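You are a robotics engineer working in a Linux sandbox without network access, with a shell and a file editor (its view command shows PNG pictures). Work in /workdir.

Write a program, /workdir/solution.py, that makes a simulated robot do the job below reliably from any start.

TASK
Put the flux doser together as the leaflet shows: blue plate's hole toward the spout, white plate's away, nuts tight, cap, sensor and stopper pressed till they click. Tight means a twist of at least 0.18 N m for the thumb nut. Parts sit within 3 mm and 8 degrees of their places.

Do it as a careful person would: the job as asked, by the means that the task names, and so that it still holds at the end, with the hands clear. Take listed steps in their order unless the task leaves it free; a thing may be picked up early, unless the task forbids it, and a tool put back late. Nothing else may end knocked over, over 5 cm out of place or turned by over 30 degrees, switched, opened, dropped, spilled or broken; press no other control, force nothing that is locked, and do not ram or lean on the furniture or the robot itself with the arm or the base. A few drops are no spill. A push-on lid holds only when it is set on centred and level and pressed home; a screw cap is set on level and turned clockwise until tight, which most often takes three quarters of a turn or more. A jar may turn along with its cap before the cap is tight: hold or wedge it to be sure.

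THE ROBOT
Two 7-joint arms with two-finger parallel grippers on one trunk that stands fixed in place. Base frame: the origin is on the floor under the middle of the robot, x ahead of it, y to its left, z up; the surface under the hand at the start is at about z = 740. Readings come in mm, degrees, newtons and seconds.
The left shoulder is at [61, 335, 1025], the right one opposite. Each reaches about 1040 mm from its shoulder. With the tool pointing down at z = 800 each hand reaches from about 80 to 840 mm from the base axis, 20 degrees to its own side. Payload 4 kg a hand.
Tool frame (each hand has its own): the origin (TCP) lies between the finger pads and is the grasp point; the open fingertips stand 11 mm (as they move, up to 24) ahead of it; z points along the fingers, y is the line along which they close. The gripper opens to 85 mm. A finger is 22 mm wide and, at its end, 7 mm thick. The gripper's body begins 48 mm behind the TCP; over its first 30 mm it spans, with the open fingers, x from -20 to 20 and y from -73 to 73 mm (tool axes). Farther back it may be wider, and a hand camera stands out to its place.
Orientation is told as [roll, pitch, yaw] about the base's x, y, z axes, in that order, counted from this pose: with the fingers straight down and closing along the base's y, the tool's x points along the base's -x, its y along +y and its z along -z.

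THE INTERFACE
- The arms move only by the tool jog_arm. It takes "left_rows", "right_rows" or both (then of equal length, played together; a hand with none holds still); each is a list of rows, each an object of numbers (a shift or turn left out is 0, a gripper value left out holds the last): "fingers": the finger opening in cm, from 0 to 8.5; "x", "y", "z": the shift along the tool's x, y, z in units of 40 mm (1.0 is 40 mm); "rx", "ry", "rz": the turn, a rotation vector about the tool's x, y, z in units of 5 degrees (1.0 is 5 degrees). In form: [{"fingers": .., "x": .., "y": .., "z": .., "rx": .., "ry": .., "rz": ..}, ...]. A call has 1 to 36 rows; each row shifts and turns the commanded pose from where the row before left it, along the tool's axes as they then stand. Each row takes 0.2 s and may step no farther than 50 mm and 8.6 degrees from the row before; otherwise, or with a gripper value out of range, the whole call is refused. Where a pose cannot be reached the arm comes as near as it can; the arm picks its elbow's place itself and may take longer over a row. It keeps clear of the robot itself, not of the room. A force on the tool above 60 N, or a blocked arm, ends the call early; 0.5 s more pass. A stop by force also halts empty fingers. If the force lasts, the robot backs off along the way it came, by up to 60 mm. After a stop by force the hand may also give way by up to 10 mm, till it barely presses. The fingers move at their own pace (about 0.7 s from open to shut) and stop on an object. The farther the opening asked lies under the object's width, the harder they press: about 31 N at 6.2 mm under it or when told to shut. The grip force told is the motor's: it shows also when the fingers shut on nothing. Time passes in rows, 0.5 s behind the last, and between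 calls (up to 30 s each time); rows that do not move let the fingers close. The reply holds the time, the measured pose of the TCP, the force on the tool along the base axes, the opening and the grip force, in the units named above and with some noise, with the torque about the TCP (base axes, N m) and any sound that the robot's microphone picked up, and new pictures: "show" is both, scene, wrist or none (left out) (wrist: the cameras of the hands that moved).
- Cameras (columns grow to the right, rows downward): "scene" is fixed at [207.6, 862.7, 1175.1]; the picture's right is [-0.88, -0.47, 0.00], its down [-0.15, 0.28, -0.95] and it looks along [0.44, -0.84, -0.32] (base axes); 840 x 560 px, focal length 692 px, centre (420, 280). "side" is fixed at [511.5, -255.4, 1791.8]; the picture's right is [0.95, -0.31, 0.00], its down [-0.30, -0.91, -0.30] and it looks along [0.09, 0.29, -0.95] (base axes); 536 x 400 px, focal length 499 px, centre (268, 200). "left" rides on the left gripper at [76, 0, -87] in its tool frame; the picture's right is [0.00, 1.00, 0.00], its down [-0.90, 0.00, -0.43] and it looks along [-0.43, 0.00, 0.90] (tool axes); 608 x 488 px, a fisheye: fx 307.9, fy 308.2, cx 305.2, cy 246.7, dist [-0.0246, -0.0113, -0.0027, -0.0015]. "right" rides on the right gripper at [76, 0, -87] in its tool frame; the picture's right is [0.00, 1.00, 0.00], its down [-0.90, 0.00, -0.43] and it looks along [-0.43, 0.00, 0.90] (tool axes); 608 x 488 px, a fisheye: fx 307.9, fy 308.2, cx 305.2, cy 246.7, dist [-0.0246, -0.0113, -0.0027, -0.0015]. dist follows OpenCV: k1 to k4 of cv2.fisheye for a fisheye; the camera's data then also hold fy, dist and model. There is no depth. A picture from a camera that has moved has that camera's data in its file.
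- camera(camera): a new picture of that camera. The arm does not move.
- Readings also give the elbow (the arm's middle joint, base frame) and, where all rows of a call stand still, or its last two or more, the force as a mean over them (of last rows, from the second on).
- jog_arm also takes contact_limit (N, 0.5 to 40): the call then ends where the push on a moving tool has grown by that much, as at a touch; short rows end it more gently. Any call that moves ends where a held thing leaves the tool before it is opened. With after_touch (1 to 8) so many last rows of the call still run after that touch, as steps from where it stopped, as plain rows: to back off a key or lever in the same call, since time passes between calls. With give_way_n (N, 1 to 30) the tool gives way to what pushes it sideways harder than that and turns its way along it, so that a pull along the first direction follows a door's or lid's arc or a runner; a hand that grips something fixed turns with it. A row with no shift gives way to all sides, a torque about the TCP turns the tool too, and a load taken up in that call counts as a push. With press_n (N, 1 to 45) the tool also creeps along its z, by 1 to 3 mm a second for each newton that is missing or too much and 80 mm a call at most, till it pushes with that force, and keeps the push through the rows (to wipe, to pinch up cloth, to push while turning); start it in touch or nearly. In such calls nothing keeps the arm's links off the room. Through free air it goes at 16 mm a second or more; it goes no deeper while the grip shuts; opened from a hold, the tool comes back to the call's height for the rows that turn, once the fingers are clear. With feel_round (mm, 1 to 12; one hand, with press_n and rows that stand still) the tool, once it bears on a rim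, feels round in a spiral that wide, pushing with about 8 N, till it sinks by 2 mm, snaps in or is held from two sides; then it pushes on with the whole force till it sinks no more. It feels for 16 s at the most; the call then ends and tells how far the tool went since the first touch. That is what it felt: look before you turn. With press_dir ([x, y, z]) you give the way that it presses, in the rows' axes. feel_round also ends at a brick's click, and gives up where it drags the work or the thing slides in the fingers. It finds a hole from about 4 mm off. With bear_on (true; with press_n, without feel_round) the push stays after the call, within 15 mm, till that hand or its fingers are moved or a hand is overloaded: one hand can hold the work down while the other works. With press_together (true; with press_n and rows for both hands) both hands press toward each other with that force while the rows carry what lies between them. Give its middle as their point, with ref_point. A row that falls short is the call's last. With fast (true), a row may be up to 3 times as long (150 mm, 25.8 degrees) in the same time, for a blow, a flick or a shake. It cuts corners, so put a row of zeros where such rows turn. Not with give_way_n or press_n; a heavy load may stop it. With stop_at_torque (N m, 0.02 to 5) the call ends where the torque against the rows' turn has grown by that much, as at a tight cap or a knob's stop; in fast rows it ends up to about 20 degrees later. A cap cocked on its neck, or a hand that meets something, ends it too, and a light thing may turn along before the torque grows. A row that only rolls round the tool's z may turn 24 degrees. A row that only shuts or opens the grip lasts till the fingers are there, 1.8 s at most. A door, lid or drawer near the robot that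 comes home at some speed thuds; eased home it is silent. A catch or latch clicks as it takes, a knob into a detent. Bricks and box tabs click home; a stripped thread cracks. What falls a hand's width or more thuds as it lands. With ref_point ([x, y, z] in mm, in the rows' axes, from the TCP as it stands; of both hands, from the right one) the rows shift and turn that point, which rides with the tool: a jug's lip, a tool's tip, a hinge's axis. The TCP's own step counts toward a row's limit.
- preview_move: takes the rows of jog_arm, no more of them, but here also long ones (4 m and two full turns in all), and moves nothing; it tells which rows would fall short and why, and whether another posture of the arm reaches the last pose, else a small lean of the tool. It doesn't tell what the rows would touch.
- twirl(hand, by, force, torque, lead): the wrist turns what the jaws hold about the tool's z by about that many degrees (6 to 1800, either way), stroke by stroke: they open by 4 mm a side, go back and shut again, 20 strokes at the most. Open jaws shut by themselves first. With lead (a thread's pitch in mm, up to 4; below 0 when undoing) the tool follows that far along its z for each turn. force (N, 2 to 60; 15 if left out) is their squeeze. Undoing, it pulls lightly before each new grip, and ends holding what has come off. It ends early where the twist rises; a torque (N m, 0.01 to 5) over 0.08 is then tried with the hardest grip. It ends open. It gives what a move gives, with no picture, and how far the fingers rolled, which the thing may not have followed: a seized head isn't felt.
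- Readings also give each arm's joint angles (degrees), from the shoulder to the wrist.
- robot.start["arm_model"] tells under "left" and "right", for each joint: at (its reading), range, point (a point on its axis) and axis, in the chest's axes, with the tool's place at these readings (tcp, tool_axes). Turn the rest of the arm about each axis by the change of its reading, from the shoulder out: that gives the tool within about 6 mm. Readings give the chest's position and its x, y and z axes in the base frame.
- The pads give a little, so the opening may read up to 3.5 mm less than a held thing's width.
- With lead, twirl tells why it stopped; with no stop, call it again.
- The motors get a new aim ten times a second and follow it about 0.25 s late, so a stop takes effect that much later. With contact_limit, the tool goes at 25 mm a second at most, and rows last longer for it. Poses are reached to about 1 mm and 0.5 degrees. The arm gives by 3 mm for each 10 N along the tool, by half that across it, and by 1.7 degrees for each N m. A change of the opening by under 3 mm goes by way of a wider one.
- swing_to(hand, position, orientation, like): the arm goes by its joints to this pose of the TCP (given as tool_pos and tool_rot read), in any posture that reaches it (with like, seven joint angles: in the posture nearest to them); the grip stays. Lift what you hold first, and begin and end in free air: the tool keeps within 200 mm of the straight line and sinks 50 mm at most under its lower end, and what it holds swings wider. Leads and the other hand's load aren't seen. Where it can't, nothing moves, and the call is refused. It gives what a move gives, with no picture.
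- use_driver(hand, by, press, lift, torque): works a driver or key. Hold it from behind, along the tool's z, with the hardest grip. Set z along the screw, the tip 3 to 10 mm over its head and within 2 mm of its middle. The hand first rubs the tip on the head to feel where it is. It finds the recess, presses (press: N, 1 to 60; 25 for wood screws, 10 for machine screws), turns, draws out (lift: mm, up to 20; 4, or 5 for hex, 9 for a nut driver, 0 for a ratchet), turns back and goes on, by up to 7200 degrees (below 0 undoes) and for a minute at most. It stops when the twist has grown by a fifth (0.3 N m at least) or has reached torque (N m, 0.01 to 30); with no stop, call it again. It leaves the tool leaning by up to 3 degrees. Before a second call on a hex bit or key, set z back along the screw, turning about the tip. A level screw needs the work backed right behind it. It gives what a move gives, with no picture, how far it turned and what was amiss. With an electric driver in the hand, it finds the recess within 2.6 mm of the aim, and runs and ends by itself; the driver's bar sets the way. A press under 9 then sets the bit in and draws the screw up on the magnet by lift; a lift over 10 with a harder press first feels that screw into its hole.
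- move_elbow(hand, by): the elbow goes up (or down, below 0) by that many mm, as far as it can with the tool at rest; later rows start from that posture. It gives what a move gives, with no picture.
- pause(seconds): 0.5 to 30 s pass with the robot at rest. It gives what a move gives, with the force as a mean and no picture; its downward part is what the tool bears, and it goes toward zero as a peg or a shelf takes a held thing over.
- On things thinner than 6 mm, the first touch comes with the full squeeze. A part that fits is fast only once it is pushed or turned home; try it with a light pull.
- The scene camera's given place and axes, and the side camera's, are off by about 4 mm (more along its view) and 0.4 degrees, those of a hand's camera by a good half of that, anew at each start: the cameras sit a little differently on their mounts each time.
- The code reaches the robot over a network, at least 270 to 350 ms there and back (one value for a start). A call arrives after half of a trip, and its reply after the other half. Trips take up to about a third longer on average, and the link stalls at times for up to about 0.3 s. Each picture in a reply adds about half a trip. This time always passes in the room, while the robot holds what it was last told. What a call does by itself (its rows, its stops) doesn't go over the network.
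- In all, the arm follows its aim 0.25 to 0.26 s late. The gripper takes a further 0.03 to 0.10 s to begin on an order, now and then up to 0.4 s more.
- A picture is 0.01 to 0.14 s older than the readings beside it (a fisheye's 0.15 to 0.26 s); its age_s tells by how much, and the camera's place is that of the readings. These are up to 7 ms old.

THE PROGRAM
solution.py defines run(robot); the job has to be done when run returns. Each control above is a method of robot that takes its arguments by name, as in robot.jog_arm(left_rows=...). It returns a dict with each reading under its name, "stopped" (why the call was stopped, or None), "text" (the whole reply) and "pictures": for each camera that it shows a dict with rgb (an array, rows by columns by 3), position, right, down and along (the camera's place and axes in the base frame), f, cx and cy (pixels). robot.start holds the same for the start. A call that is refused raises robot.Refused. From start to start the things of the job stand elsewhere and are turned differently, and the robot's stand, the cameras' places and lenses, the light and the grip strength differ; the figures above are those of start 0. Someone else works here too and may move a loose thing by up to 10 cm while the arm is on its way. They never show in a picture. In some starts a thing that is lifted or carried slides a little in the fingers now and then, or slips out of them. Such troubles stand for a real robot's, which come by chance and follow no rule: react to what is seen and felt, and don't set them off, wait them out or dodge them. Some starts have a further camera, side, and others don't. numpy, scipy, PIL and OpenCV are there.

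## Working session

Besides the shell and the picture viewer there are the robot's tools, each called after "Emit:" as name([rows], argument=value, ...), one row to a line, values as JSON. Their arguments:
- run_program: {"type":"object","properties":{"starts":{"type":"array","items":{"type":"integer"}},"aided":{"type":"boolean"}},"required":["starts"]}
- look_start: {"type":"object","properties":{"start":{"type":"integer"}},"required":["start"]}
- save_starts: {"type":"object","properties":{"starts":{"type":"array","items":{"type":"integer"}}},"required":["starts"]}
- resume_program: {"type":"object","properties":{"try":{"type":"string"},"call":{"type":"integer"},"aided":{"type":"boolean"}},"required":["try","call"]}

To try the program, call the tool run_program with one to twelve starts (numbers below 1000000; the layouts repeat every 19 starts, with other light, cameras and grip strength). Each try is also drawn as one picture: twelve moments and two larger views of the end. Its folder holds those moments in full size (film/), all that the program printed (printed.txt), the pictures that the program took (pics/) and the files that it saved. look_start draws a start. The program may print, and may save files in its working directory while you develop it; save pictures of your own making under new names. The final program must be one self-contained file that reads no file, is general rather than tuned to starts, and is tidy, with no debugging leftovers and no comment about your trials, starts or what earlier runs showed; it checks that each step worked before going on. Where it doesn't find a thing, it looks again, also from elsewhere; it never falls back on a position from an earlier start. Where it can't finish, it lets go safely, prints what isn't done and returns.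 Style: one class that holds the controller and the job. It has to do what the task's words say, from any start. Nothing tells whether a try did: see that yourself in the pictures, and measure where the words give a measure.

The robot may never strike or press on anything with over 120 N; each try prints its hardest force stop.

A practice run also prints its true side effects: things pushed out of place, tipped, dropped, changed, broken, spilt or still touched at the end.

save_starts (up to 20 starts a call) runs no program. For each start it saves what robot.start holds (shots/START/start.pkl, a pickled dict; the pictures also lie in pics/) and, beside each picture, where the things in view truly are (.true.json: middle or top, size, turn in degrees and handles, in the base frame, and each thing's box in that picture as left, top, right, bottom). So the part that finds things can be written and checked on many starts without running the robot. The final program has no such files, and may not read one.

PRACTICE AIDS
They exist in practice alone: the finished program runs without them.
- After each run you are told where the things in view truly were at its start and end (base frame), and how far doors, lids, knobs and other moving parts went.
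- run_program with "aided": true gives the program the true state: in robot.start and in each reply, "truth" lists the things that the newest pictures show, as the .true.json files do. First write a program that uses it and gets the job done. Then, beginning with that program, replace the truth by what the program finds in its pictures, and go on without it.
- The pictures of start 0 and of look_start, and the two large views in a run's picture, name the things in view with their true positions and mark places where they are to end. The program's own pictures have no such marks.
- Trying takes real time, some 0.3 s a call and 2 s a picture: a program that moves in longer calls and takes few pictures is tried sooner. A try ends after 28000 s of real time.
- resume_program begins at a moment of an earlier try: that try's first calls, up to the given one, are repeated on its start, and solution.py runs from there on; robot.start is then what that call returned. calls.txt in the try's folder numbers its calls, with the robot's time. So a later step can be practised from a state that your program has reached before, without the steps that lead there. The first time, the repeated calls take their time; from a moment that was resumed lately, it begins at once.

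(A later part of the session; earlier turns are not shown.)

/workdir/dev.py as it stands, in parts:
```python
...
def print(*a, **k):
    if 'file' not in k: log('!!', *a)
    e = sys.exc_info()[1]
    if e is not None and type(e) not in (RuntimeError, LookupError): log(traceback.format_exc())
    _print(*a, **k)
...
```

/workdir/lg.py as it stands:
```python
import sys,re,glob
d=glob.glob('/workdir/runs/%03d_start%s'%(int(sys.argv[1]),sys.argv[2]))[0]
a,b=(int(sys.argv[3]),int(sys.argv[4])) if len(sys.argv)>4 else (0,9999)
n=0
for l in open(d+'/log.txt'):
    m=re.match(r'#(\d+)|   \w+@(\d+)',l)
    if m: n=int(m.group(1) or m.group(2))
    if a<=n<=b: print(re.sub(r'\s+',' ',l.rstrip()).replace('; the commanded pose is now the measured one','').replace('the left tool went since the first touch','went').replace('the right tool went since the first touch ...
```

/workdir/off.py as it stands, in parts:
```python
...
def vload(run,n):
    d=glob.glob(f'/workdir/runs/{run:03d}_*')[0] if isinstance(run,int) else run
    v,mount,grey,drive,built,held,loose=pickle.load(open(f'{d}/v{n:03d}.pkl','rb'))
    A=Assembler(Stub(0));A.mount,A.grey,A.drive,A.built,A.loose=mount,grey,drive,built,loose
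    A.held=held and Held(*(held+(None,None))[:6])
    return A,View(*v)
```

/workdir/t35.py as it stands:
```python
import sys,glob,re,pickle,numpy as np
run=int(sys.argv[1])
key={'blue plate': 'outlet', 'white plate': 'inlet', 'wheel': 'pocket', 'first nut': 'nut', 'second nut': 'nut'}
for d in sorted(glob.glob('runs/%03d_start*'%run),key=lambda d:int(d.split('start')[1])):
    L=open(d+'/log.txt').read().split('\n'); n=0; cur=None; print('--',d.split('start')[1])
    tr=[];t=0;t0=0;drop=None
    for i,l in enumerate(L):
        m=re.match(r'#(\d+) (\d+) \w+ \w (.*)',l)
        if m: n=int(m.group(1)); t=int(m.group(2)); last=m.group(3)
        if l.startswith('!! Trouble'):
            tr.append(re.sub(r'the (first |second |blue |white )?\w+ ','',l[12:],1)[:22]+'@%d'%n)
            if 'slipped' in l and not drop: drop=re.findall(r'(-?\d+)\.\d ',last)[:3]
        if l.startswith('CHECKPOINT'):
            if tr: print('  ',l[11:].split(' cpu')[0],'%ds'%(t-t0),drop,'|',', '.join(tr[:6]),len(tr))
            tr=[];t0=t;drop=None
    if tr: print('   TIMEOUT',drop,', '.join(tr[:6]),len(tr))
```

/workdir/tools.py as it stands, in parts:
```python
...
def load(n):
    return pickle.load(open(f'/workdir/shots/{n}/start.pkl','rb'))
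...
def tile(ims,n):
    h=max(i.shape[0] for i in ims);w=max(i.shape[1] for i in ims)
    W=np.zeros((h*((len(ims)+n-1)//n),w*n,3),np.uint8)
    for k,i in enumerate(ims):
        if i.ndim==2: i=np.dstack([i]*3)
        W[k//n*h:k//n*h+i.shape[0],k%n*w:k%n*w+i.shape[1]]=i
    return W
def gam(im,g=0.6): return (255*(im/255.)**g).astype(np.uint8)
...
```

```bash
cd /workdir && python3 t35.py 18 2>/dev/null | cut -c1-200; cat runs/018_start107/printed.txt | tail -5; python3 lg.py 18 107 0 135 | grep -E '^(==|!!|####| stray| detect.*(blue|wheel|stirrer))' | cut -c1-170
```

```text
-- 101
   white plate True 107 105s ['537', '100', '919'] | slipped out of the fin@83 1
   stirrer True 148 164s ['629', '-4', '955'] | slipped out of the fin@113 1
   cap True 192 151s ['603', '-67', '954'] | slipped out of the fin@165 1
   second nut True 328 290s ['595', '-50', '961'] | slipped out of the fin@259 1
   sensor True 375 66s None | something is in at the@358 1
-- 102
   housing True 110 180s ['560', '34', '954'] | slipped out of the fin@68 1
   cap True 187 222s ['548', '27', '956'] | slipped out of the fin@137 1
   first nut True 284 319s ['591', '47', '963'] | slipped out of the fin@213 1
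   sensor False 491 500s ['531', '67', '973'] | slipped out of the fin@347, is nowhere to be seen.@391, is nowhere to be seen.@435, cannot be gripped wher@452, is nowhere to be seen.@490 5
-- 103
   blue plate True 97 224s ['528', '75', '955'] | slipped out of the fin@50, lies differently than @68 2
   wheel True 129 122s ['536', '64', '950'] | slipped out of the fin@103 1
   white plate True 160 67s ['537', '62', '956'] | slipped out of the fin@144 1
   holder False 354 508s ['570', '21', '965'] | slipped out of the fin@209, is nowhere to be seen.@258, is nowhere to be seen.@305, is nowhere to be seen.@353 4
-- 104
   blue plate True 91 208s ['631', '-65', '955'] | slipped out of the fin@51 1
   wheel True 127 146s ['642', '-86', '952'] | slipped out of the fin@97 1
   stirrer True 206 161s ['635', '-70', '950'] | slipped out of the fin@178 1
   stopper True 372 190s ['644', '-95', '970'] | slipped out of the fin@323 1
-- 105
   blue plate True 70 119s None | something is in at the@48 1
   wheel True 101 117s ['574', '-92', '949'] | slipped out of the fin@75 1
   white plate True 134 71s ['577', '-100', '956'] | slipped out of the fin@117 1
   stirrer False 278 503s ['577', '-99', '952'] | slipped out of the fin@151, is nowhere to be seen.@193, is nowhere to be seen.@235, is nowhere to be seen.@277 4
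-- 106
   wheel True 91 123s ['479', '-191', '951'] | slipped out of the fin@62 1
   housing True 142 191s ['460', '-201', '953'] | slipped out of the fin@97 1
   white plate True 172 118s ['474', '-198', '954'] | slipped out of the fin@147 1
   barrel True 228 126s ['477', '-205', '972'] | slipped out of the fin@202 1
-- 107
   blue plate True 65 86s ['556', '69', '956'] | slipped out of the fin@50 1
   wheel True 104 161s ['543', '77', '951'] | slipped out of the fin@79 1
   stirrer False 274 452s ['541', '68', '951'] | slipped out of the fin@141, is nowhere to be seen.@185, is nowhere to be seen.@229, is nowhere to be seen.@273 4
-- 108
   housing True 108 158s ['632', '17', '955'] | slipped out of the fin@75 1
   white plate False 451 1474s ['633', '-27', '959'] | slipped out of the fin@113, missed the white plate@136, missed the white plate@156, missed the white plate@177, missed the white plate@199, misse
-- 109
   blue plate False 175 434s ['663', '101', '955'] | slipped out of the fin@50, is nowhere to be seen.@90, is nowhere to be seen.@133, is nowhere to be seen.@174 4
-- 110
   housing True 99 122s ['565', '79', '954'] | slipped out of the fin@72 1
   cap True 166 172s ['570', '100', '953'] | slipped out of the fin@125 1
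   holder True 211 136s ['565', '63', '964'] | slipped out of the fin@184 1
   TIMEOUT None did not click.@297, did not click.@340, did not click.@381, did not click.@423, did not click.@464, did not click.@505 6
-- 111
   blue plate True 96 210s ['535', '122', '954'] | slipped out of the fin@49, lies differently than @68 2
   cap True 186 130s ['594', '161', '956'] | slipped out of the fin@155 1
   first nut True 281 278s ['537', '181', '963'] | slipped out of the fin@221 1
   second nut True 358 313s ['533', '92', '962'] | slipped out of the fin@288 1
-- 112
   wheel True 89 133s ['547', '-20', '953'] | slipped out of the fin@61 1
   barrel False 352 678s ['563', '-26', '973'] | is not where it was.@137, slipped out of the fin@178, is nowhere to be seen.@221, cannot be gripped wher@265, is nowhere to be seen.@308, is nowhere to
Trouble: the stirrer slipped out of the fingers.
Trouble: the stirrer is nowhere to be seen.
Trouble: the stirrer is nowhere to be seen.
Trouble: the stirrer is nowhere to be seen.
Not done: mounting the stirrer, mounting the cap, mounting the barrel, mounting the holder, mounting the first nut, mounting the second nut, tightening the nuts, mounting the stopper, mounting the sensor.
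 detect@44 blue plate 0 0.79 [529.04 214.88] TRUE blue plate off [ 1. 0.1 -0.2] tilt 0
 detect@44 wheel 0 0.67 [838.38 283.78] TRUE wheel off [ 1.6 -0.8 -0.2] tilt 0
 detect@44 stirrer 0 0.65 [702.37 -87.23] TRUE stirrer off [ 0.6 0.2 -0.3] tilt 0
== pick blue plate 13.0 left [-15. 0. 22. 0. 0. 0.] at [529.04 214.88 740. ] tilt 0
######## drop blue plate at row 22 of 24
!! Trouble: the blue plate slipped out of the fingers.
 detect@65 blue plate 0 0.00
 detect@65 blue plate 0 0.00 [626.53 66.18] TRUE blue plate off [-84.5 3.8 61.8] tilt 0
 stray@65 blue plate 0.58 [-0. -0. 61.] tilt 1 TRUE blue plate off [0.7 0.3 0.9] tilt 0
== pick wheel 16.1 left [ 5.32 3.07 26.47 0. 16. 30. ] at [838.38 283.78 740. ] tilt 0 to [590. 255. 740.] tilt 0
== pick wheel 4.4 left [ 0. 0. 24.3 0. 0. 45. ] at [590. 255. 740.] tilt 0
######## drop wheel at row 7 of 11
!! Trouble: the wheel slipped out of the fingers.
 detect@94 wheel 0 0.72 [650.11 328.97] TRUE wheel off [ 0.9 0. -0.2] tilt 0
 detect@94 wheel 90 0.30 [645.77 337.41] TRUE wheel off [ 10.8 -11.1 -13.8] tilt 0
 detect@94 wheel 0 0.00
 detect@94 wheel 90 0.00
 stray@94 wheel -0.10 [ 1. -0. 65.] tilt 5 TRUE wheel off [110.1 259.6 -65.5] tilt 0
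== pick wheel 17.3 left [ 0. 0. 24.3 0. 0. 45. ] at [650.11 328.97 740. ] tilt 0
== pick housing 12.8 left [ 15. 0. 22. 0. 0. 180.] at [684.65 167.54 740. ] tilt 0
== pick white plate 16.0 left [-17.78 0. 23.34 0. 8. 180. ] at [770.89 130.71 740. ] tilt 0 to [725. 165. 740.] tilt 0
== pick white plate 1.4 left [ 0. 0. 22. 0. 0. 0.] at [725. 165. 740.] tilt 0
== pick stirrer 4.4 right [ 0. 0. 25.75 0. 0. 45. ] at [702.37 -87.23 740. ] tilt 0
```

View /workdir/runs/018_start107/film.png

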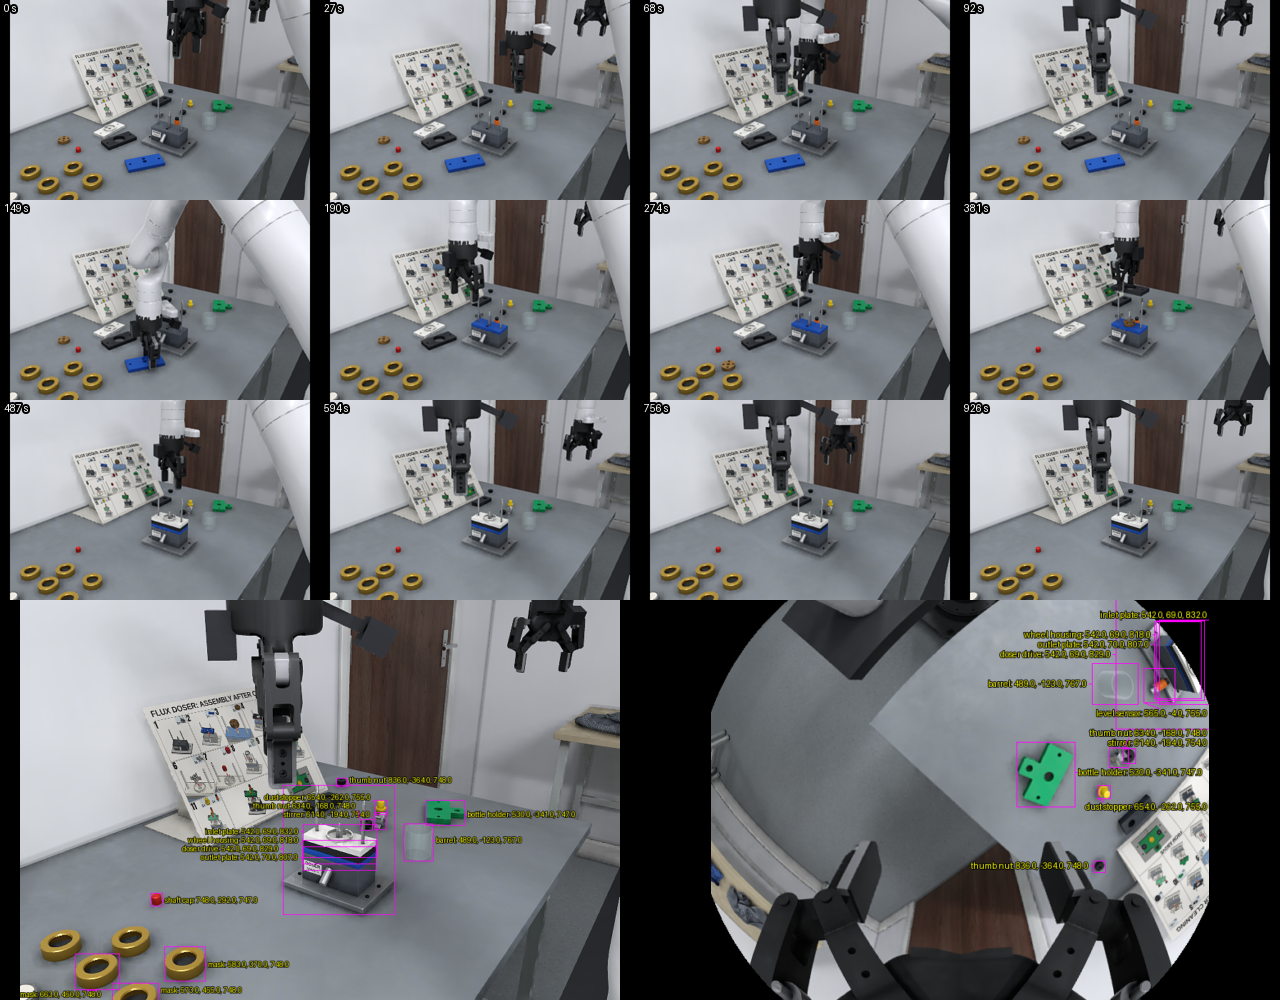

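```bash
cd /workdir && export OMP_NUM_THREADS=1 && python3 lg.py 18 107 94 106; cat > t43.py <<'E'
from off import *
import sys,os
d=glob.glob('runs/%03d_start%s'%(int(sys.argv[1]),sys.argv[2]))[0]; ims=[]
for n in map(int,sys.argv[3:]):
    A,v=vload(d,n); im=gam(v.image,.7).copy(); cv2.putText(im,str(n),(5,25),0,.8,(255,0,0),2); ims.append(im)
cv2.imwrite('o.png',tile(ims,3)[...,::-1])
E
ls runs/018_start107 | grep -E '^v(09|10)'; python3 - <<'E'
import pickle,glob
for f in sorted(glob.glob('/workdir/runs/018_start107/t*.pkl')):
    n=int(f[-7:-4])
    if 70<n<190:
        m=[t['centre'] for t in pickle.load(open(f,'rb')) if t['name']=='mask' and t['centre'][:2] not in ([583.,370.],[573.,455.],[663.,450.])]
        if m: print(n,m)
E
```

```text
 detect@94 wheel 0 0.72 [650.11 328.97] TRUE wheel off [ 0.9 0. -0.2] tilt 0
 detect@94 wheel 90 0.30 [645.77 337.41] TRUE wheel off [ 10.8 -11.1 -13.8] tilt 0
 detect@94 wheel 0 0.00
 detect@94 wheel 90 0.00
 stray@94 wheel -0.10 [ 1. -0. 65.] tilt 5 TRUE wheel off [110.1 259.6 -65.5] tilt 0
== pick wheel 17.3 left [ 0. 0. 24.3 0. 0. 45. ] at [650.11 328.97 740. ] tilt 0
#95 338 jog l rows=17 649.5 328.8 828.5 / -0.2 -0.2 177.2 w58.6
 close@96 [0.63 0.37] 0.3 score 0.85 TRUE wheel off [ 0.3 -0.3 -0.2] tilt 0
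#97 342 jog l rows=7 imit=5 651.6 329.3 764.8 / 0.1 0.0 177.5 w58.6
#98 344 jog l rows=1 651.6 329.3 765.1 / 0.1 0.0 177.5 w40.3
#99 347 jog l rows=13 542.1 67.9 952.4 / 0.0 -0.2 137.9 w40.3
#100 350 jog l rows=5 imit=8 541.0 68.2 903.2 / 0.0 -0.2 137.9 w40.3
 held@101 moved [0.02 0.06 0.12] [-0. -0. 0.11] shares 0.8 0.8 TRUE wheel off [ 0.7 -0.8 0.8] tilt 0 own tilt 0.2
 drive@101 True [0.02 0.33] 0.26 shares [0.73] 0.73 off [ 0.8 -0.5
 home [541.95 68.99 837.22 0.1 -0. 138.18]
#102 355 jog l rows=15 imit=7 542.3 68.7 837.0 / 0.1 0.2 138.0 w40.3 TOUCH 15
#103 357 jog l rows=7 542.0 69.8 949.9 / 0.1 0.3 138.0 w50.8
 drive@104 True [-0.12 -0.16] -0.04 shares [0.75] 0.75 off [ 0.9 -0.3
 seated@104 0.78 col 0.55 TRUE wheel off [ 0.9 -0.3 -0.2] tilt 0
CHECKPOINT wheel True 104 cpu 45
== pick housing 12.8 left [ 15. 0. 22. 0. 0. 180.] at [684.65 167.54 740. ] tilt 0
#105 363 jog l rows=13 682.4 153.0 947.9 / 0.4 0.0 76.6 w71.5
#106 368 jog l rows=13 imit=8 681.3 152.5 826.3 / -0.2 -0.1 76.1 w71.5
v090.pkl
v092.pkl
v094.pkl
v096.pkl
v101.pkl
v104.pkl
v107.pkl
72 [[673.0, 365.0, 748.0]]
76 [[673.0, 365.0, 748.0]]
82 [[682.0, 385.0, 748.0]]
84 [[682.0, 385.0, 748.0]]
86 [[682.0, 385.0, 748.0]]
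88 [[682.0, 385.0, 748.0]]
90 [[682.0, 385.0, 748.0]]
92 [[682.0, 385.0, 748.0]]
94 [[682.0, 385.0, 748.0]]
96 [[682.0, 385.0, 748.0]]
101 [[682.0, 385.0, 748.0]]
104 [[682.0, 385.0, 748.0]]
107 [[682.0, 385.0, 748.0]]
111 [[682.0, 385.0, 748.0]]
116 [[682.0, 385.0, 748.0]]
119 [[682.0, 385.0, 748.0]]
124 [[682.0, 385.0, 748.0], [753.0, 450.0, 748.0]]
128 [[682.0, 385.0, 748.0], [753.0, 450.0, 748.0]]
132 [[682.0, 385.0, 748.0]]
135 [[682.0, 385.0, 748.0]]
145 [[682.0, 385.0, 748.0]]
147 [[682.0, 385.0, 748.0]]
149 [[682.0, 385.0, 748.0]]
151 [[682.0, 385.0, 748.0]]
153 [[682.0, 385.0, 748.0]]
164 [[682.0, 385.0, 748.0]]
166 [[753.0, 450.0, 748.0], [682.0, 385.0, 748.0]]
168 [[682.0, 385.0, 748.0]]
170 [[682.0, 385.0, 748.0]]
172 [[682.0, 385.0, 748.0]]
```

```bash
cd /workdir && ls && wc -l src/*.py
```

```text
all.txt
base.py
build.py
bundle.py
dev.py
ed.py
explore.py
lg.py
lint.py
o.png
o1.txt
o2.txt
off.py
pics
runs
shots
solution.py
src
src_013
src_014
src_015
src_016
src_017
start0
state_44.pkl
t1.py
t10.py
t11.py
t12.py
t13.py
t14.py
t15.py
t16.py
t17.py
t18.py
t19.py
t2.py
t20.py
t21.py
t22.py
t23.py
t24.py
t25.py
t26.py
t27.py
t28.py
t29.py
t3.py
t30.py
t31.py
t32.py
t33.py
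t34.py
t35.py
t36.py
t37.py
t38.py
t39.py
t4.py
t40.py
t41.py
t42.py
t43.py
t5.py
t6.py
t7.py
t8.py
t9.py
t_dims.py
tools.py
x1.py
x2.py
x3.py
x4.py
x5.py
  235 src/a_head.py
   42 src/b_class.py
  166 src/c_vision.py
  264 src/d_find.py
  178 src/e_move.py
  190 src/f_plan.py
  413 src/g_job.py
    4 src/z_run.py
 1492 total
```

```bash
cd /workdir && cat src/a_head.py src/b_class.py src/c_vision.py
```

```text
"""Assembles the flux doser from its loose parts, in the order of the leaflet."""
import re
from collections import namedtuple
from functools import partial
from itertools import product

import cv2
import numpy as np
from scipy import fft
from scipy.spatial import cKDTree
from scipy.spatial.transform import Rotation

# Lengths are in mm, angles in degrees, poses are 4 x 4 matrices.
# A solid is (form, x, y, half size in x, half size in y, bottom, top) in its part's frame, whose
# origin lies in the middle of the part's underside. A flat solid is a seam or the mouth of a hole.
# A hold is (x, y, yaw, width, height of the fingertips) in the same frame. A part's entry is the
# height over its seat at which it first meets the drive.
Part = namedtuple('Part', 'solids symmetry colour holds seat entry fastening')
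# A dropped part may come to rest at some tilts. It is then gripped by its waist, which has a width
# between two heights; the fingers have to stay above the floor's height.
Tumble = namedtuple('Tumble', 'tilts width low high floor')
# A grip is the tool's pose in the part's frame. The part is taken from a pose either to a seat (in
# the drive's frame) or to a place on the table; with no width it is dragged there.
Grasp = namedtuple('Grasp', 'cost hand grip width pose seat place')
Held = namedtuple('Held', 'name hand pose width seat place')
View = namedtuple('View', 'hand image lens camera tool opening')


def box(length, width, low, high, x=0.0, y=0.0):
    return 'box', x, y, length / 2, width / 2, low, high


def rod(diameter, low, high, x=0.0, y=0.0, form='rod'):
    return form, x, y, diameter / 2, diameter / 2, low, high


def hole(diameter, level, x=0.0, y=0.0):
    return rod(diameter, level, level, x, y)


def seam(diameter, level):
    return rod(diameter, level, level, form='seam')


def plate(thickness):
    return [box(112.1, 54.1, 0, thickness), hole(6.8, thickness, -STUD), hole(6.8, thickness, STUD)]


def across(*offsets):
    return [(x, 0, yaw, 54, 2) for x in offsets for yaw in (0, 180)]


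TABLE = 740.0
STUD = 45.0
LEDGE = 10.2
RING = 46
SIDES = {'left': 1, 'right': -1}
SHOULDER = (61, 335, 1025)
UPPER_ARM, FOREARM, WRIST = 420.8, 314.3, 309.5
REACH = 728
HOME = (380, 400, 1080)
HOME_JOINTS = [-25, 12, -15, 95, 5, 72, 145]
SURVEY = ((430, 340, 985, 0), (620, 370, 985, 0), (770, 380, 1030, 20),
          (770, 130, 1030, 20), (620, 110, 985, 0), (430, 100, 985, 0))
ROW_KEYS = ('x', 'y', 'z', 'rx', 'ry', 'rz')
LEANS = (0, 8, 16, 24, 32)
CAMERA = [box(34, 34, -114, -76, 86), box(70, 16, -126, -100, 55), box(90, 50, -170, -126, 45)]
SPOUT = box(13, 24, 0, 52, 0, -42)
TIGHT = 0.26
THREAD_PITCH = 1.0
FREE_THREAD = 5.4
NUTS = ('first nut', 'second nut')
DOWN = np.diag([-1.0, 1, -1, 1])
MOUNT_SPREAD = (2.5, 2.5, 2.5, 0.3, 0.3, 0.3)
SURE, FAIR, LIKELY = 0.55, 0.46, 0.36
CELL = 2.0
TABLE_GRID = np.arange(180, 1020, CELL), np.arange(-600, 640, CELL)
LEVELS = (10, 15, 30, 57)
# Hue and its tolerance, the ranges of saturation and of brightness relative to the table's, and the
# share of a part's surface that has to show the colour.
COLOURS = {
    'grey': (0, 180, (0, 0.16), (0.5, 9), 0.4),
    'clear': (0, 180, (0, 0.16), (0.65, 1.3), 0.95),
    'black': (0, 180, (0, 0.3), (0, 0.7), 0.4),
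    'white': (0, 180, (0, 0.2), (1.2, 9), 0.4),
    'blue': (221, 20, (0.3, 1), (0.4, 9), 0.4),
    'green': (148, 20, (0.3, 1), (0.4, 9), 0.4),
    'brown': (32, 8, (0.25, 0.75), (0.45, 1.7), 0.4),
    'red': (2, 9, (0.45, 1), (0.5, 9), 0.4),
    'orange': (20, 9, (0.42, 1), (0.5, 9), 0.35),
    'yellow': (50, 10, (0.55, 1), (0.8, 9), 0.4),
}
PLAIN = ('grey', 'clear')
NUT = Part([rod(16, 0, 7.2), rod(25.9, 7.2, 14.8), hole(6.3, 15.8), hole(6.3, 0)], 0, 'black', [(0, 0, 0, 26, 5)],
           (STUD, 0, 163), 14, 'screw')
# The drive, then its parts in the leaflet's order. Sizes are those of the chamfered edges as a camera
# sees them. Seats are in the drive's frame, whose -y points to the spout. Where it matters which way
# round a part is, its last solid is the hole that tells.
PARTS = {
    'drive': Part([box(158.3, 108.3, 0, LEDGE), *[hole(5.7, LEDGE, x, y) for x in (-68.4, 68.4) for y in (-20, 20)],
                   box(111.2, 59.3, LEDGE, 60.4), rod(5.8, 60.4, 174, -STUD), rod(5.8, 60.4, 174, STUD),
                   box(8, 8, 60.4, 106), rod(5, 106, 119), hole(9.5, 60.4, 0, -14.5)],
                  360, 'grey', [], (0, 0, 0), 0, None),
    'blue plate': Part(plate(9.4) + [hole(11.9, 9.4), hole(9.3, 9.4, 0, -14.5)],
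                       360, 'blue', across(-15, 15), (0, 0, 62), 115, 'rest'),
    'wheel': Part([rod(39.6, 0, 11.4), box(8.4, 8.4, 11.4, 11.4)]
                  + [hole(6.4, 11.4, x, y) for x, y in ((14.5, 0), (0, 14.5), (-14.5, 0), (0, -14.5))],
                  90, 'brown', [(0, 0, yaw, 40, 2) for yaw in range(0, 90, 15)], (0, 0, 72), 50, 'rest'),
    'housing': Part(plate(11.5) + [hole(41.8, 11.5)], 180, 'black',
                    across(-15, 15) + [(37, 0, yaw, 38, 2) for yaw in (90, 270)], (0, 0, 72), 105, 'rest'),
    'white plate': Part(plate(9.4) + [hole(11.9, 9.4), seam(40.7, 15), seam(45.1, 15), hole(9.3, 9.4, 0, 14.5)],
                        360, 'white', across(0, -15, 15) + [(0, 0, yaw, RING, 11) for yaw in (60, 90, 120, 240, 270, 300)],
                        (0, 0, 84), 93, 'rest'),
    'stirrer': Part([rod(18.7, 0.3, 15.5), box(8.4, 8.4, 15.5, 15.5), box(8.4, 8.4, 0.3, 0.3),
                     box(37.7, 2.8, 1.2, 12.6), box(2.8, 37.7, 1.2, 12.6)],
                    90, 'grey', [(0, 0, 45, 25, 2)], (0, 0, 94), 28, 'slide'),
    'cap': Part([rod(15.6, 0, 12.6), rod(11.7, 12.6, 15), hole(5.5, 0), seam(15.6, 10.3)], 0, 'red',
                [(0, 0, 0, 16, 3)], (0, 0, 110.5), 12, 'click'),
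    'barrel': Part([rod(51.7, 0, 54.1, form='glass'), hole(45.9, 54.1)], 0, 'clear', [(0, 0, 0, 52, 26)],
                   (0, 0, 94), 32, 'rest'),
    'holder': Part(plate(12.9) + [box(31.9, 40, 0, 12.9, 0, 37.9), hole(18.7, 12.9), hole(12.5, 12.9, 0, 42)],
                   360, 'green', across(-31, 31) + [(0, 44, yaw, 32, 2) for yaw in (90, 270)], (0, 0, 149), 28, 'rest'),
    'first nut': NUT,
    'second nut': NUT._replace(seat=(-STUD, 0, 163)),
    'stopper': Part([rod(17.6, 0, 10), rod(25.7, 10, 13), rod(15.5, 13, 28.5), seam(16, 14)], 0, 'yellow',
                    [(0, 0, 0, 16, 15.5)], (0, 0, 153), 10, 'click'),
    'sensor': Part([rod(12.2, 1, 16.8), rod(17.8, 16.8, 47.6), rod(14.1, 47.6, 56.6), seam(14.6, 48.3)], 0, 'orange',
                   [(0, 0, 0, 18, 24)], (0, 42, 151), 14, 'click'),
}
TUMBLES = {
    'wheel': Tumble((90,), 40, 0, 12, -99),
    'stirrer': Tumble((90, 180), 28, 0, 12, -99),
    'cap': Tumble((90, 180), 16, 0, 12.5, -99),
    'barrel': Tumble((90,), 52, 10, 45, -99),
    **dict.fromkeys(NUTS, Tumble((47, 90, 180), 26, 7, 15, -99)),
    'stopper': Tumble((108,), 26, 9, 13, -99),
    'sensor': Tumble((90,), 18, 22, 45, 19),
}


def pose_of(position=(0, 0, 0), turn=(0, 0, 0)):
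    """The pose with this position and this rotation vector."""
    pose = np.eye(4)
    pose[:3, :3] = Rotation.from_rotvec(turn, degrees=True).as_matrix()
    pose[:3, 3] = position
    return pose


def spin(yaw):
    return pose_of(turn=(0, 0, yaw))


def carry(pose, points):
    return np.asarray(points) @ pose[:3, :3].T + pose[:3, 3]


def inverse(pose):
    return np.linalg.inv(pose)


def turn_of(pose):
    return Rotation.from_matrix(pose[:3, :3]).as_rotvec(degrees=True)


def heading(vector):
    return np.degrees(np.arctan2(vector[1], vector[0]))


def wrap(angle, period=360):
    return (angle + period / 2) % period - period / 2


def length(vector):
    return np.linalg.norm(vector, axis=-1)


def raised(pose, height):
    return pose_of((0, 0, height)) @ pose


def height_of(name):
    return max(solid[6] for solid in PARTS[name].solids)


def tilt_of(pose):
    return np.degrees(np.arccos(np.clip(pose[2, 2], -1, 1)))


def is_lying(pose):
    return abs(pose[2, 2]) < 0.9


def is_standing(pose):
    return tilt_of(pose) < 5 and pose[2, 3] < TABLE + 4


def resting_tilts(name):
    return 0, *(TUMBLES[name].tilts if name in TUMBLES else ())


def next_tilt(tilt):
    """How a tumbled part is to rest next; one that is upside down is first laid on its side."""
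    return 90 if tilt > 135 else 0


def turned(name, pose, turn):
    """A part's pose after a turn about its middle."""
    middle = carry(pose, (0, 0, height_of(name) / 2))
    return pose_of(middle, turn) @ pose_of(-middle) @ pose


def around(radius, count=6):
    """Level shifts of this length to all sides."""
    return [pose_of(carry(spin(360 * i / count), (radius, 0, 0))) for i in range(count)]


def grid_around(place, span=190):
    return [np.arange(middle - span, middle + span, CELL) for middle in place[:2, 3]]


def row_between(before, after):
    """The row that moves the tool from one pose to another."""
    change = inverse(before) @ after
    return dict(zip(ROW_KEYS, [*change[:3, 3] / 40, *turn_of(change) / 5]))


def best_of(results):
    """Of several (pose, score), the one with the highest score."""
    return max(results, key=lambda result: result[1], default=(None, 0))


def blend(start, end, share):
    """The pose that lies this share of the way from one pose to another."""
    change = inverse(start) @ end
    return start @ pose_of(share * change[:3, 3], share * turn_of(change))

class Assembler:
    """The robot's controller and the assembly job."""

    def __init__(self, robot):
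        self.robot = robot
        self.tool, self.opening, self.joints, self.force = {}, {}, {}, {}
        self.goal, self.doubt, self.fell_short = {}, {}, set()
        self.mount = {hand: np.eye(4) for hand in SIDES}
        self.grey = {}
        self.drive = None
        self.loose = {}
        self.trail = []
        self.decoys = []
        self.built = []
        self.clutter = np.zeros((0, 3))
        self.leaflet = np.zeros((0, 3))
        self.active = 'left'
        self.held = None
        self.troubles = 0
        self.handled = False
        self.heard = ''
        self.read(robot.start)
        for hand in SIDES:
            self.reset_goal(hand)

    @staticmethod
    def fingertip(opening):
        """How far the fingertips stand ahead of the TCP."""
        return float(np.interp(opening, (0, 16, 26, 40, 54, 70, 85), (24.2, 24.2, 23.7, 22.3, 20, 16, 10.9)))

    def gripper(self, opening):
        """The gripper as solids in the tool's frame."""
        tip, inner = self.fingertip(opening), opening / 2
        solids = [box(42, 84, -100, -46), rod(78, -190, -96), rod(90, -340, -190), box(26, 34, -117, -78, -40)]
        for side in (-1, 1):
            solids += [box(24, 9, tip - 20, tip + 1, 0, side * (inner + 4)),
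                       box(24, 17, tip - 40, tip - 14, 0, side * (inner + 8)),
                       box(42, 36, tip - 62, tip - 38, 0, side * (inner + 14)),
                       box(42, inner + 22, -82, tip - 58, 0, side * (inner / 2 + 21))]
        return solids

    # ---- Seeing: outlines of known solids, fitted to the edges in the hand cameras' pictures ----

    def view_of(self, hand, picture, tool, opening):
        camera = np.eye(4)
        axes = np.column_stack([picture[key] for key in ('right', 'down', 'along')])
        camera[:3, :3] = Rotation.from_matrix(axes).as_matrix()
        camera[:3, 3] = picture['position']
        lens = (np.array([picture['f'], picture.get('fy', picture['f'])]),
                np.array([picture['cx'], picture['cy']]), np.array(picture.get('dist', np.zeros(4))))
        return View(hand, np.ascontiguousarray(picture['rgb'][..., :3]), lens, camera, tool, opening)

    def eye(self, view):
        """The camera's pose, corrected for how it sits on its mount."""
        return view.camera @ self.mount[view.hand]

    def project(self, view, points, eye=None):
        local = carry(inverse(self.eye(view) if eye is None else eye), points)
        focal, centre, dist = view.lens
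        off_axis = np.hypot(local[..., 0], local[..., 1]) + 1e-9
        angle = np.minimum(np.arctan2(off_axis, local[..., 2]), 1.3)
        bent = angle * np.polyval([*dist[::-1], 1], angle ** 2)
        return centre + focal * local[..., :2] * (bent / off_axis)[..., None]

    @staticmethod
    def hidden(solids, points, eye):
        """Which points have one of the solids between them and the eye."""
        ray = eye - points + 1e-6
        result = np.zeros(len(points), bool)
        for form, x, y, half_x, half_y, low, high in solids:
            if low == high or form == 'glass':
                continue
            start = points - (x, y, (low + high) / 2)
            half = np.array([half_x, half_y, (high - low) / 2]) - 0.15
            first, second = (-half - start) / ray, (half - start) / ray
            near, far = np.minimum(first, second).max(1), np.maximum(first, second).min(1)
            if form == 'rod':
                a, b = (ray[:, :2] ** 2).sum(1), (start[:, :2] * ray[:, :2]).sum(1)
                root = np.sqrt(np.maximum(b * b - a * ((start[:, :2] ** 2).sum(1) - half[0] ** 2), 0))
                near, far = np.maximum(near, (-b - root) / a), np.minimum(far, (root - b) / a)
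            result |= (near < far) & (far > 0) & (near < 1)
        return result

    def in_sight(self, view, points, screens=()):
        """Which points lie within the picture, covered neither by the gripper nor by the screens (solids, pose)."""
        pixels = self.project(view, points)
        focal, centre, _ = view.lens
        size = np.array(view.image.shape[1::-1])
        showing = (length((pixels - centre) / focal) < 0.96) & ((pixels > 5) & (pixels < size - 6)).all(1)
        for solids, place in [(self.gripper(view.opening), view.tool), *screens]:
            back = inverse(place)
            showing &= ~self.hidden(solids, carry(back, points), carry(back, self.eye(view)[:3, 3]))
        return showing

    @staticmethod
    def edges(solid, eye, step):
        """Points along one solid's rims and upright edges, and the directions of these."""
        form, x, y, half_x, half_y, low, high = solid
        lines, points, directions = [], [], []
        if form == 'box':
            corners = [(x + i * half_x, y + j * half_y) for i, j in ((1, 1), (-1, 1), (-1, -1), (1, -1))]
            lines += [((*corners[i - 1], z), (*corners[i], z)) for z in {low, high} for i in range(4)]
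        else:
            angle = np.linspace(0, 2 * np.pi, max(12, int(2 * np.pi * half_x / step)), endpoint=False)
            for z in {low, high}:
                points.append(np.c_[x + half_x * np.cos(angle), y + half_x * np.sin(angle), 0 * angle + z])
                directions.append(np.c_[-np.sin(angle), np.cos(angle), 0 * angle])
            offset = eye[:2] - (x, y)
            aside = np.arccos(min(1, half_x / (length(offset) + 1e-9)))
            corners = [(x + half_x * np.cos(angle), y + half_x * np.sin(angle))
                       for angle in np.radians(heading(offset)) + np.array([aside, -aside]) if aside]
        if high > low:
            lines += [((*corner, low), (*corner, high)) for corner in corners]
        for start, end in np.array(lines, float).reshape(-1, 2, 3):
            count = int(length(np.cross(end - start, eye - start)) / length(eye - start) / step)
            points.append(start + np.outer((np.arange(count) + 0.5) / max(count, 1), end - start))
            directions.append(np.tile((end - start) / length(end - start), (count, 1)))
        return np.vstack(points), np.vstack(directions)

    def outline(self, solids, eye, step):
        """The edges of a part that show from the eye, in the part's frame."""
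        bodies = [solid for solid in solids if solid[6] > solid[5] and solid[0] != 'glass']
        found = []
        for solid in solids:
            points, directions = self.edges(solid, eye, step)
            keep = ~self.hidden(bodies, points, eye)
            for form, x, y, half_x, half_y, low, high in bodies if solid in bodies else ():
                across = np.abs(points[:, :2] - (x, y)) / (half_x - 0.1, half_y - 0.1)
                within = (across.max(1) if form == 'box' else length(across)) < 1
                keep &= ~(within & (points[:, 2] >= low) & (points[:, 2] <= high))
            found.append(np.hstack([points, directions])[keep])
        found = np.vstack(found)
        return found[:, :3], found[:, 3:]

    def match_edges(self, view, solids, pose, reach, screens=()):
        """Pairs each outline point with the picture's edge within reach (pixels) across it."""
        eye = self.eye(view)[:3, 3]
        step = max(2.5 * length(eye - pose[:3, 3]) / view.lens[0][0], max(s[3] for s in solids) / 40)
        local, directions = self.outline(solids, carry(inverse(pose), eye), step)
        points = carry(pose, local)
        keep = self.in_sight(view, points, screens)
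        if keep.sum() < 4:
            return None
        local, directions = local[keep], directions[keep]
        pixels = self.project(view, points[keep])
        along = self.project(view, carry(pose, local + 0.1 * directions)) - pixels
        along /= length(along)[:, None] + 1e-12
        normal = along[:, ::-1] * (1, -1)
        offsets = np.arange(-reach - 1.5, reach + 1.6, 0.5)
        grid = pixels[:, None] + offsets[:, None] * normal[:, None]
        image = view.image.astype(np.float32)
        rows = [cv2.remap(image, (grid + shift * along[:, None]).astype(np.float32), None, cv2.INTER_CUBIC)
                for shift in (-1, 0, 1)]
        profile = sum(rows) / 3
        slope = length(profile[:, 2:] - profile[:, :-2])
        slope = (slope[:, 2:] + 2 * slope[:, 1:-1] + slope[:, :-2]) / 4
        before, at, after = slope[:, :-2], slope[:, 1:-1], slope[:, 2:]
        merit = np.sqrt(at) * ((at >= before) & (at >= after)) * np.exp(-0.5 * (offsets[3:-3] / (0.7 * reach)) ** 2)
        each, best = np.arange(len(local)), merit.argmax(1)
        before, at, after = before[each, best], at[each, best], after[each, best]
        shift = offsets[3:-3][best] + 0.25 * np.clip((after - before) / (2 * at - before - after + 1e-6), -1, 1)
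        faint = 2 if solids[0][0] == 'glass' else 5
        strength = np.where(merit[each, best] > 0, at, 0)
        return local, normal, (pixels * normal).sum(1) + shift, strength ** 2 / (strength ** 2 + faint ** 2)

    def fit(self, solids, views, pose, spread, reaches=(6, 4, 2.5, 1.5), axes=None, screens=(), calibrate=False):
        """Moves a part's pose till its outline lies on the pictures' edges.

        spread is how far the pose may plausibly be off (three shifts, three turns) along the given
        axes. With calibrate, the mount of the views' camera is corrected too. Returns the pose and
        the share of the outline that was found.
        """
        frame = np.eye(4)
        frame[:3, :3] = (pose if axes is None else axes)[:3, :3]
        frame[:3, 3] = carry(pose, (0, 0, max(solid[6] for solid in solids) / 2))
        scale = np.r_[spread, MOUNT_SPREAD if calibrate else np.zeros(6)]
        free = np.flatnonzero(scale)
        state = np.zeros(12)

        def placed(values):
            return frame @ pose_of(values[:3], values[3:6]) @ inverse(frame) @ pose

        def misses(values, pairs):
            place = placed(values)
            return np.concatenate([
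                (self.project(view, carry(place, local),
                              view.camera @ pose_of(values[6:9], values[9:]) if calibrate else None)
                 * normal).sum(1) - target for view, (local, normal, target, _) in pairs])

        for reach in reaches:
            pairs = [(view, self.match_edges(view, solids, placed(state), reach, screens)) for view in views]
            pairs = [pair for pair in pairs if pair[1] is not None]
            if not pairs:
                return pose, 0.0
            trust = np.concatenate([match[3] for _, match in pairs])
            miss = misses(state, pairs)
            slopes = np.column_stack([(misses(state + 0.01 * np.eye(12)[i], pairs) - miss) / 0.01 for i in free])
            start, first = state[free], miss
            for width in np.geomspace(reach / 2, reach / 4, 5):
                weight = trust / (1 + (miss / width) ** 2) ** 2 / (2 * width) ** 2
                stiffness = np.diag(scale[free] ** -2.0)
                change = np.linalg.solve(slopes.T @ (slopes * weight[:, None]) + stiffness,
                                         -slopes.T @ (weight * first) - stiffness @ start)
                state[free], miss = start + change, first + slopes @ change
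            if calibrate:
                self.mount[views[0].hand] = pose_of(state[6:9], state[9:])
        return placed(state), float(np.mean(trust * np.exp(-0.5 * (miss / 0.6) ** 2)))
```

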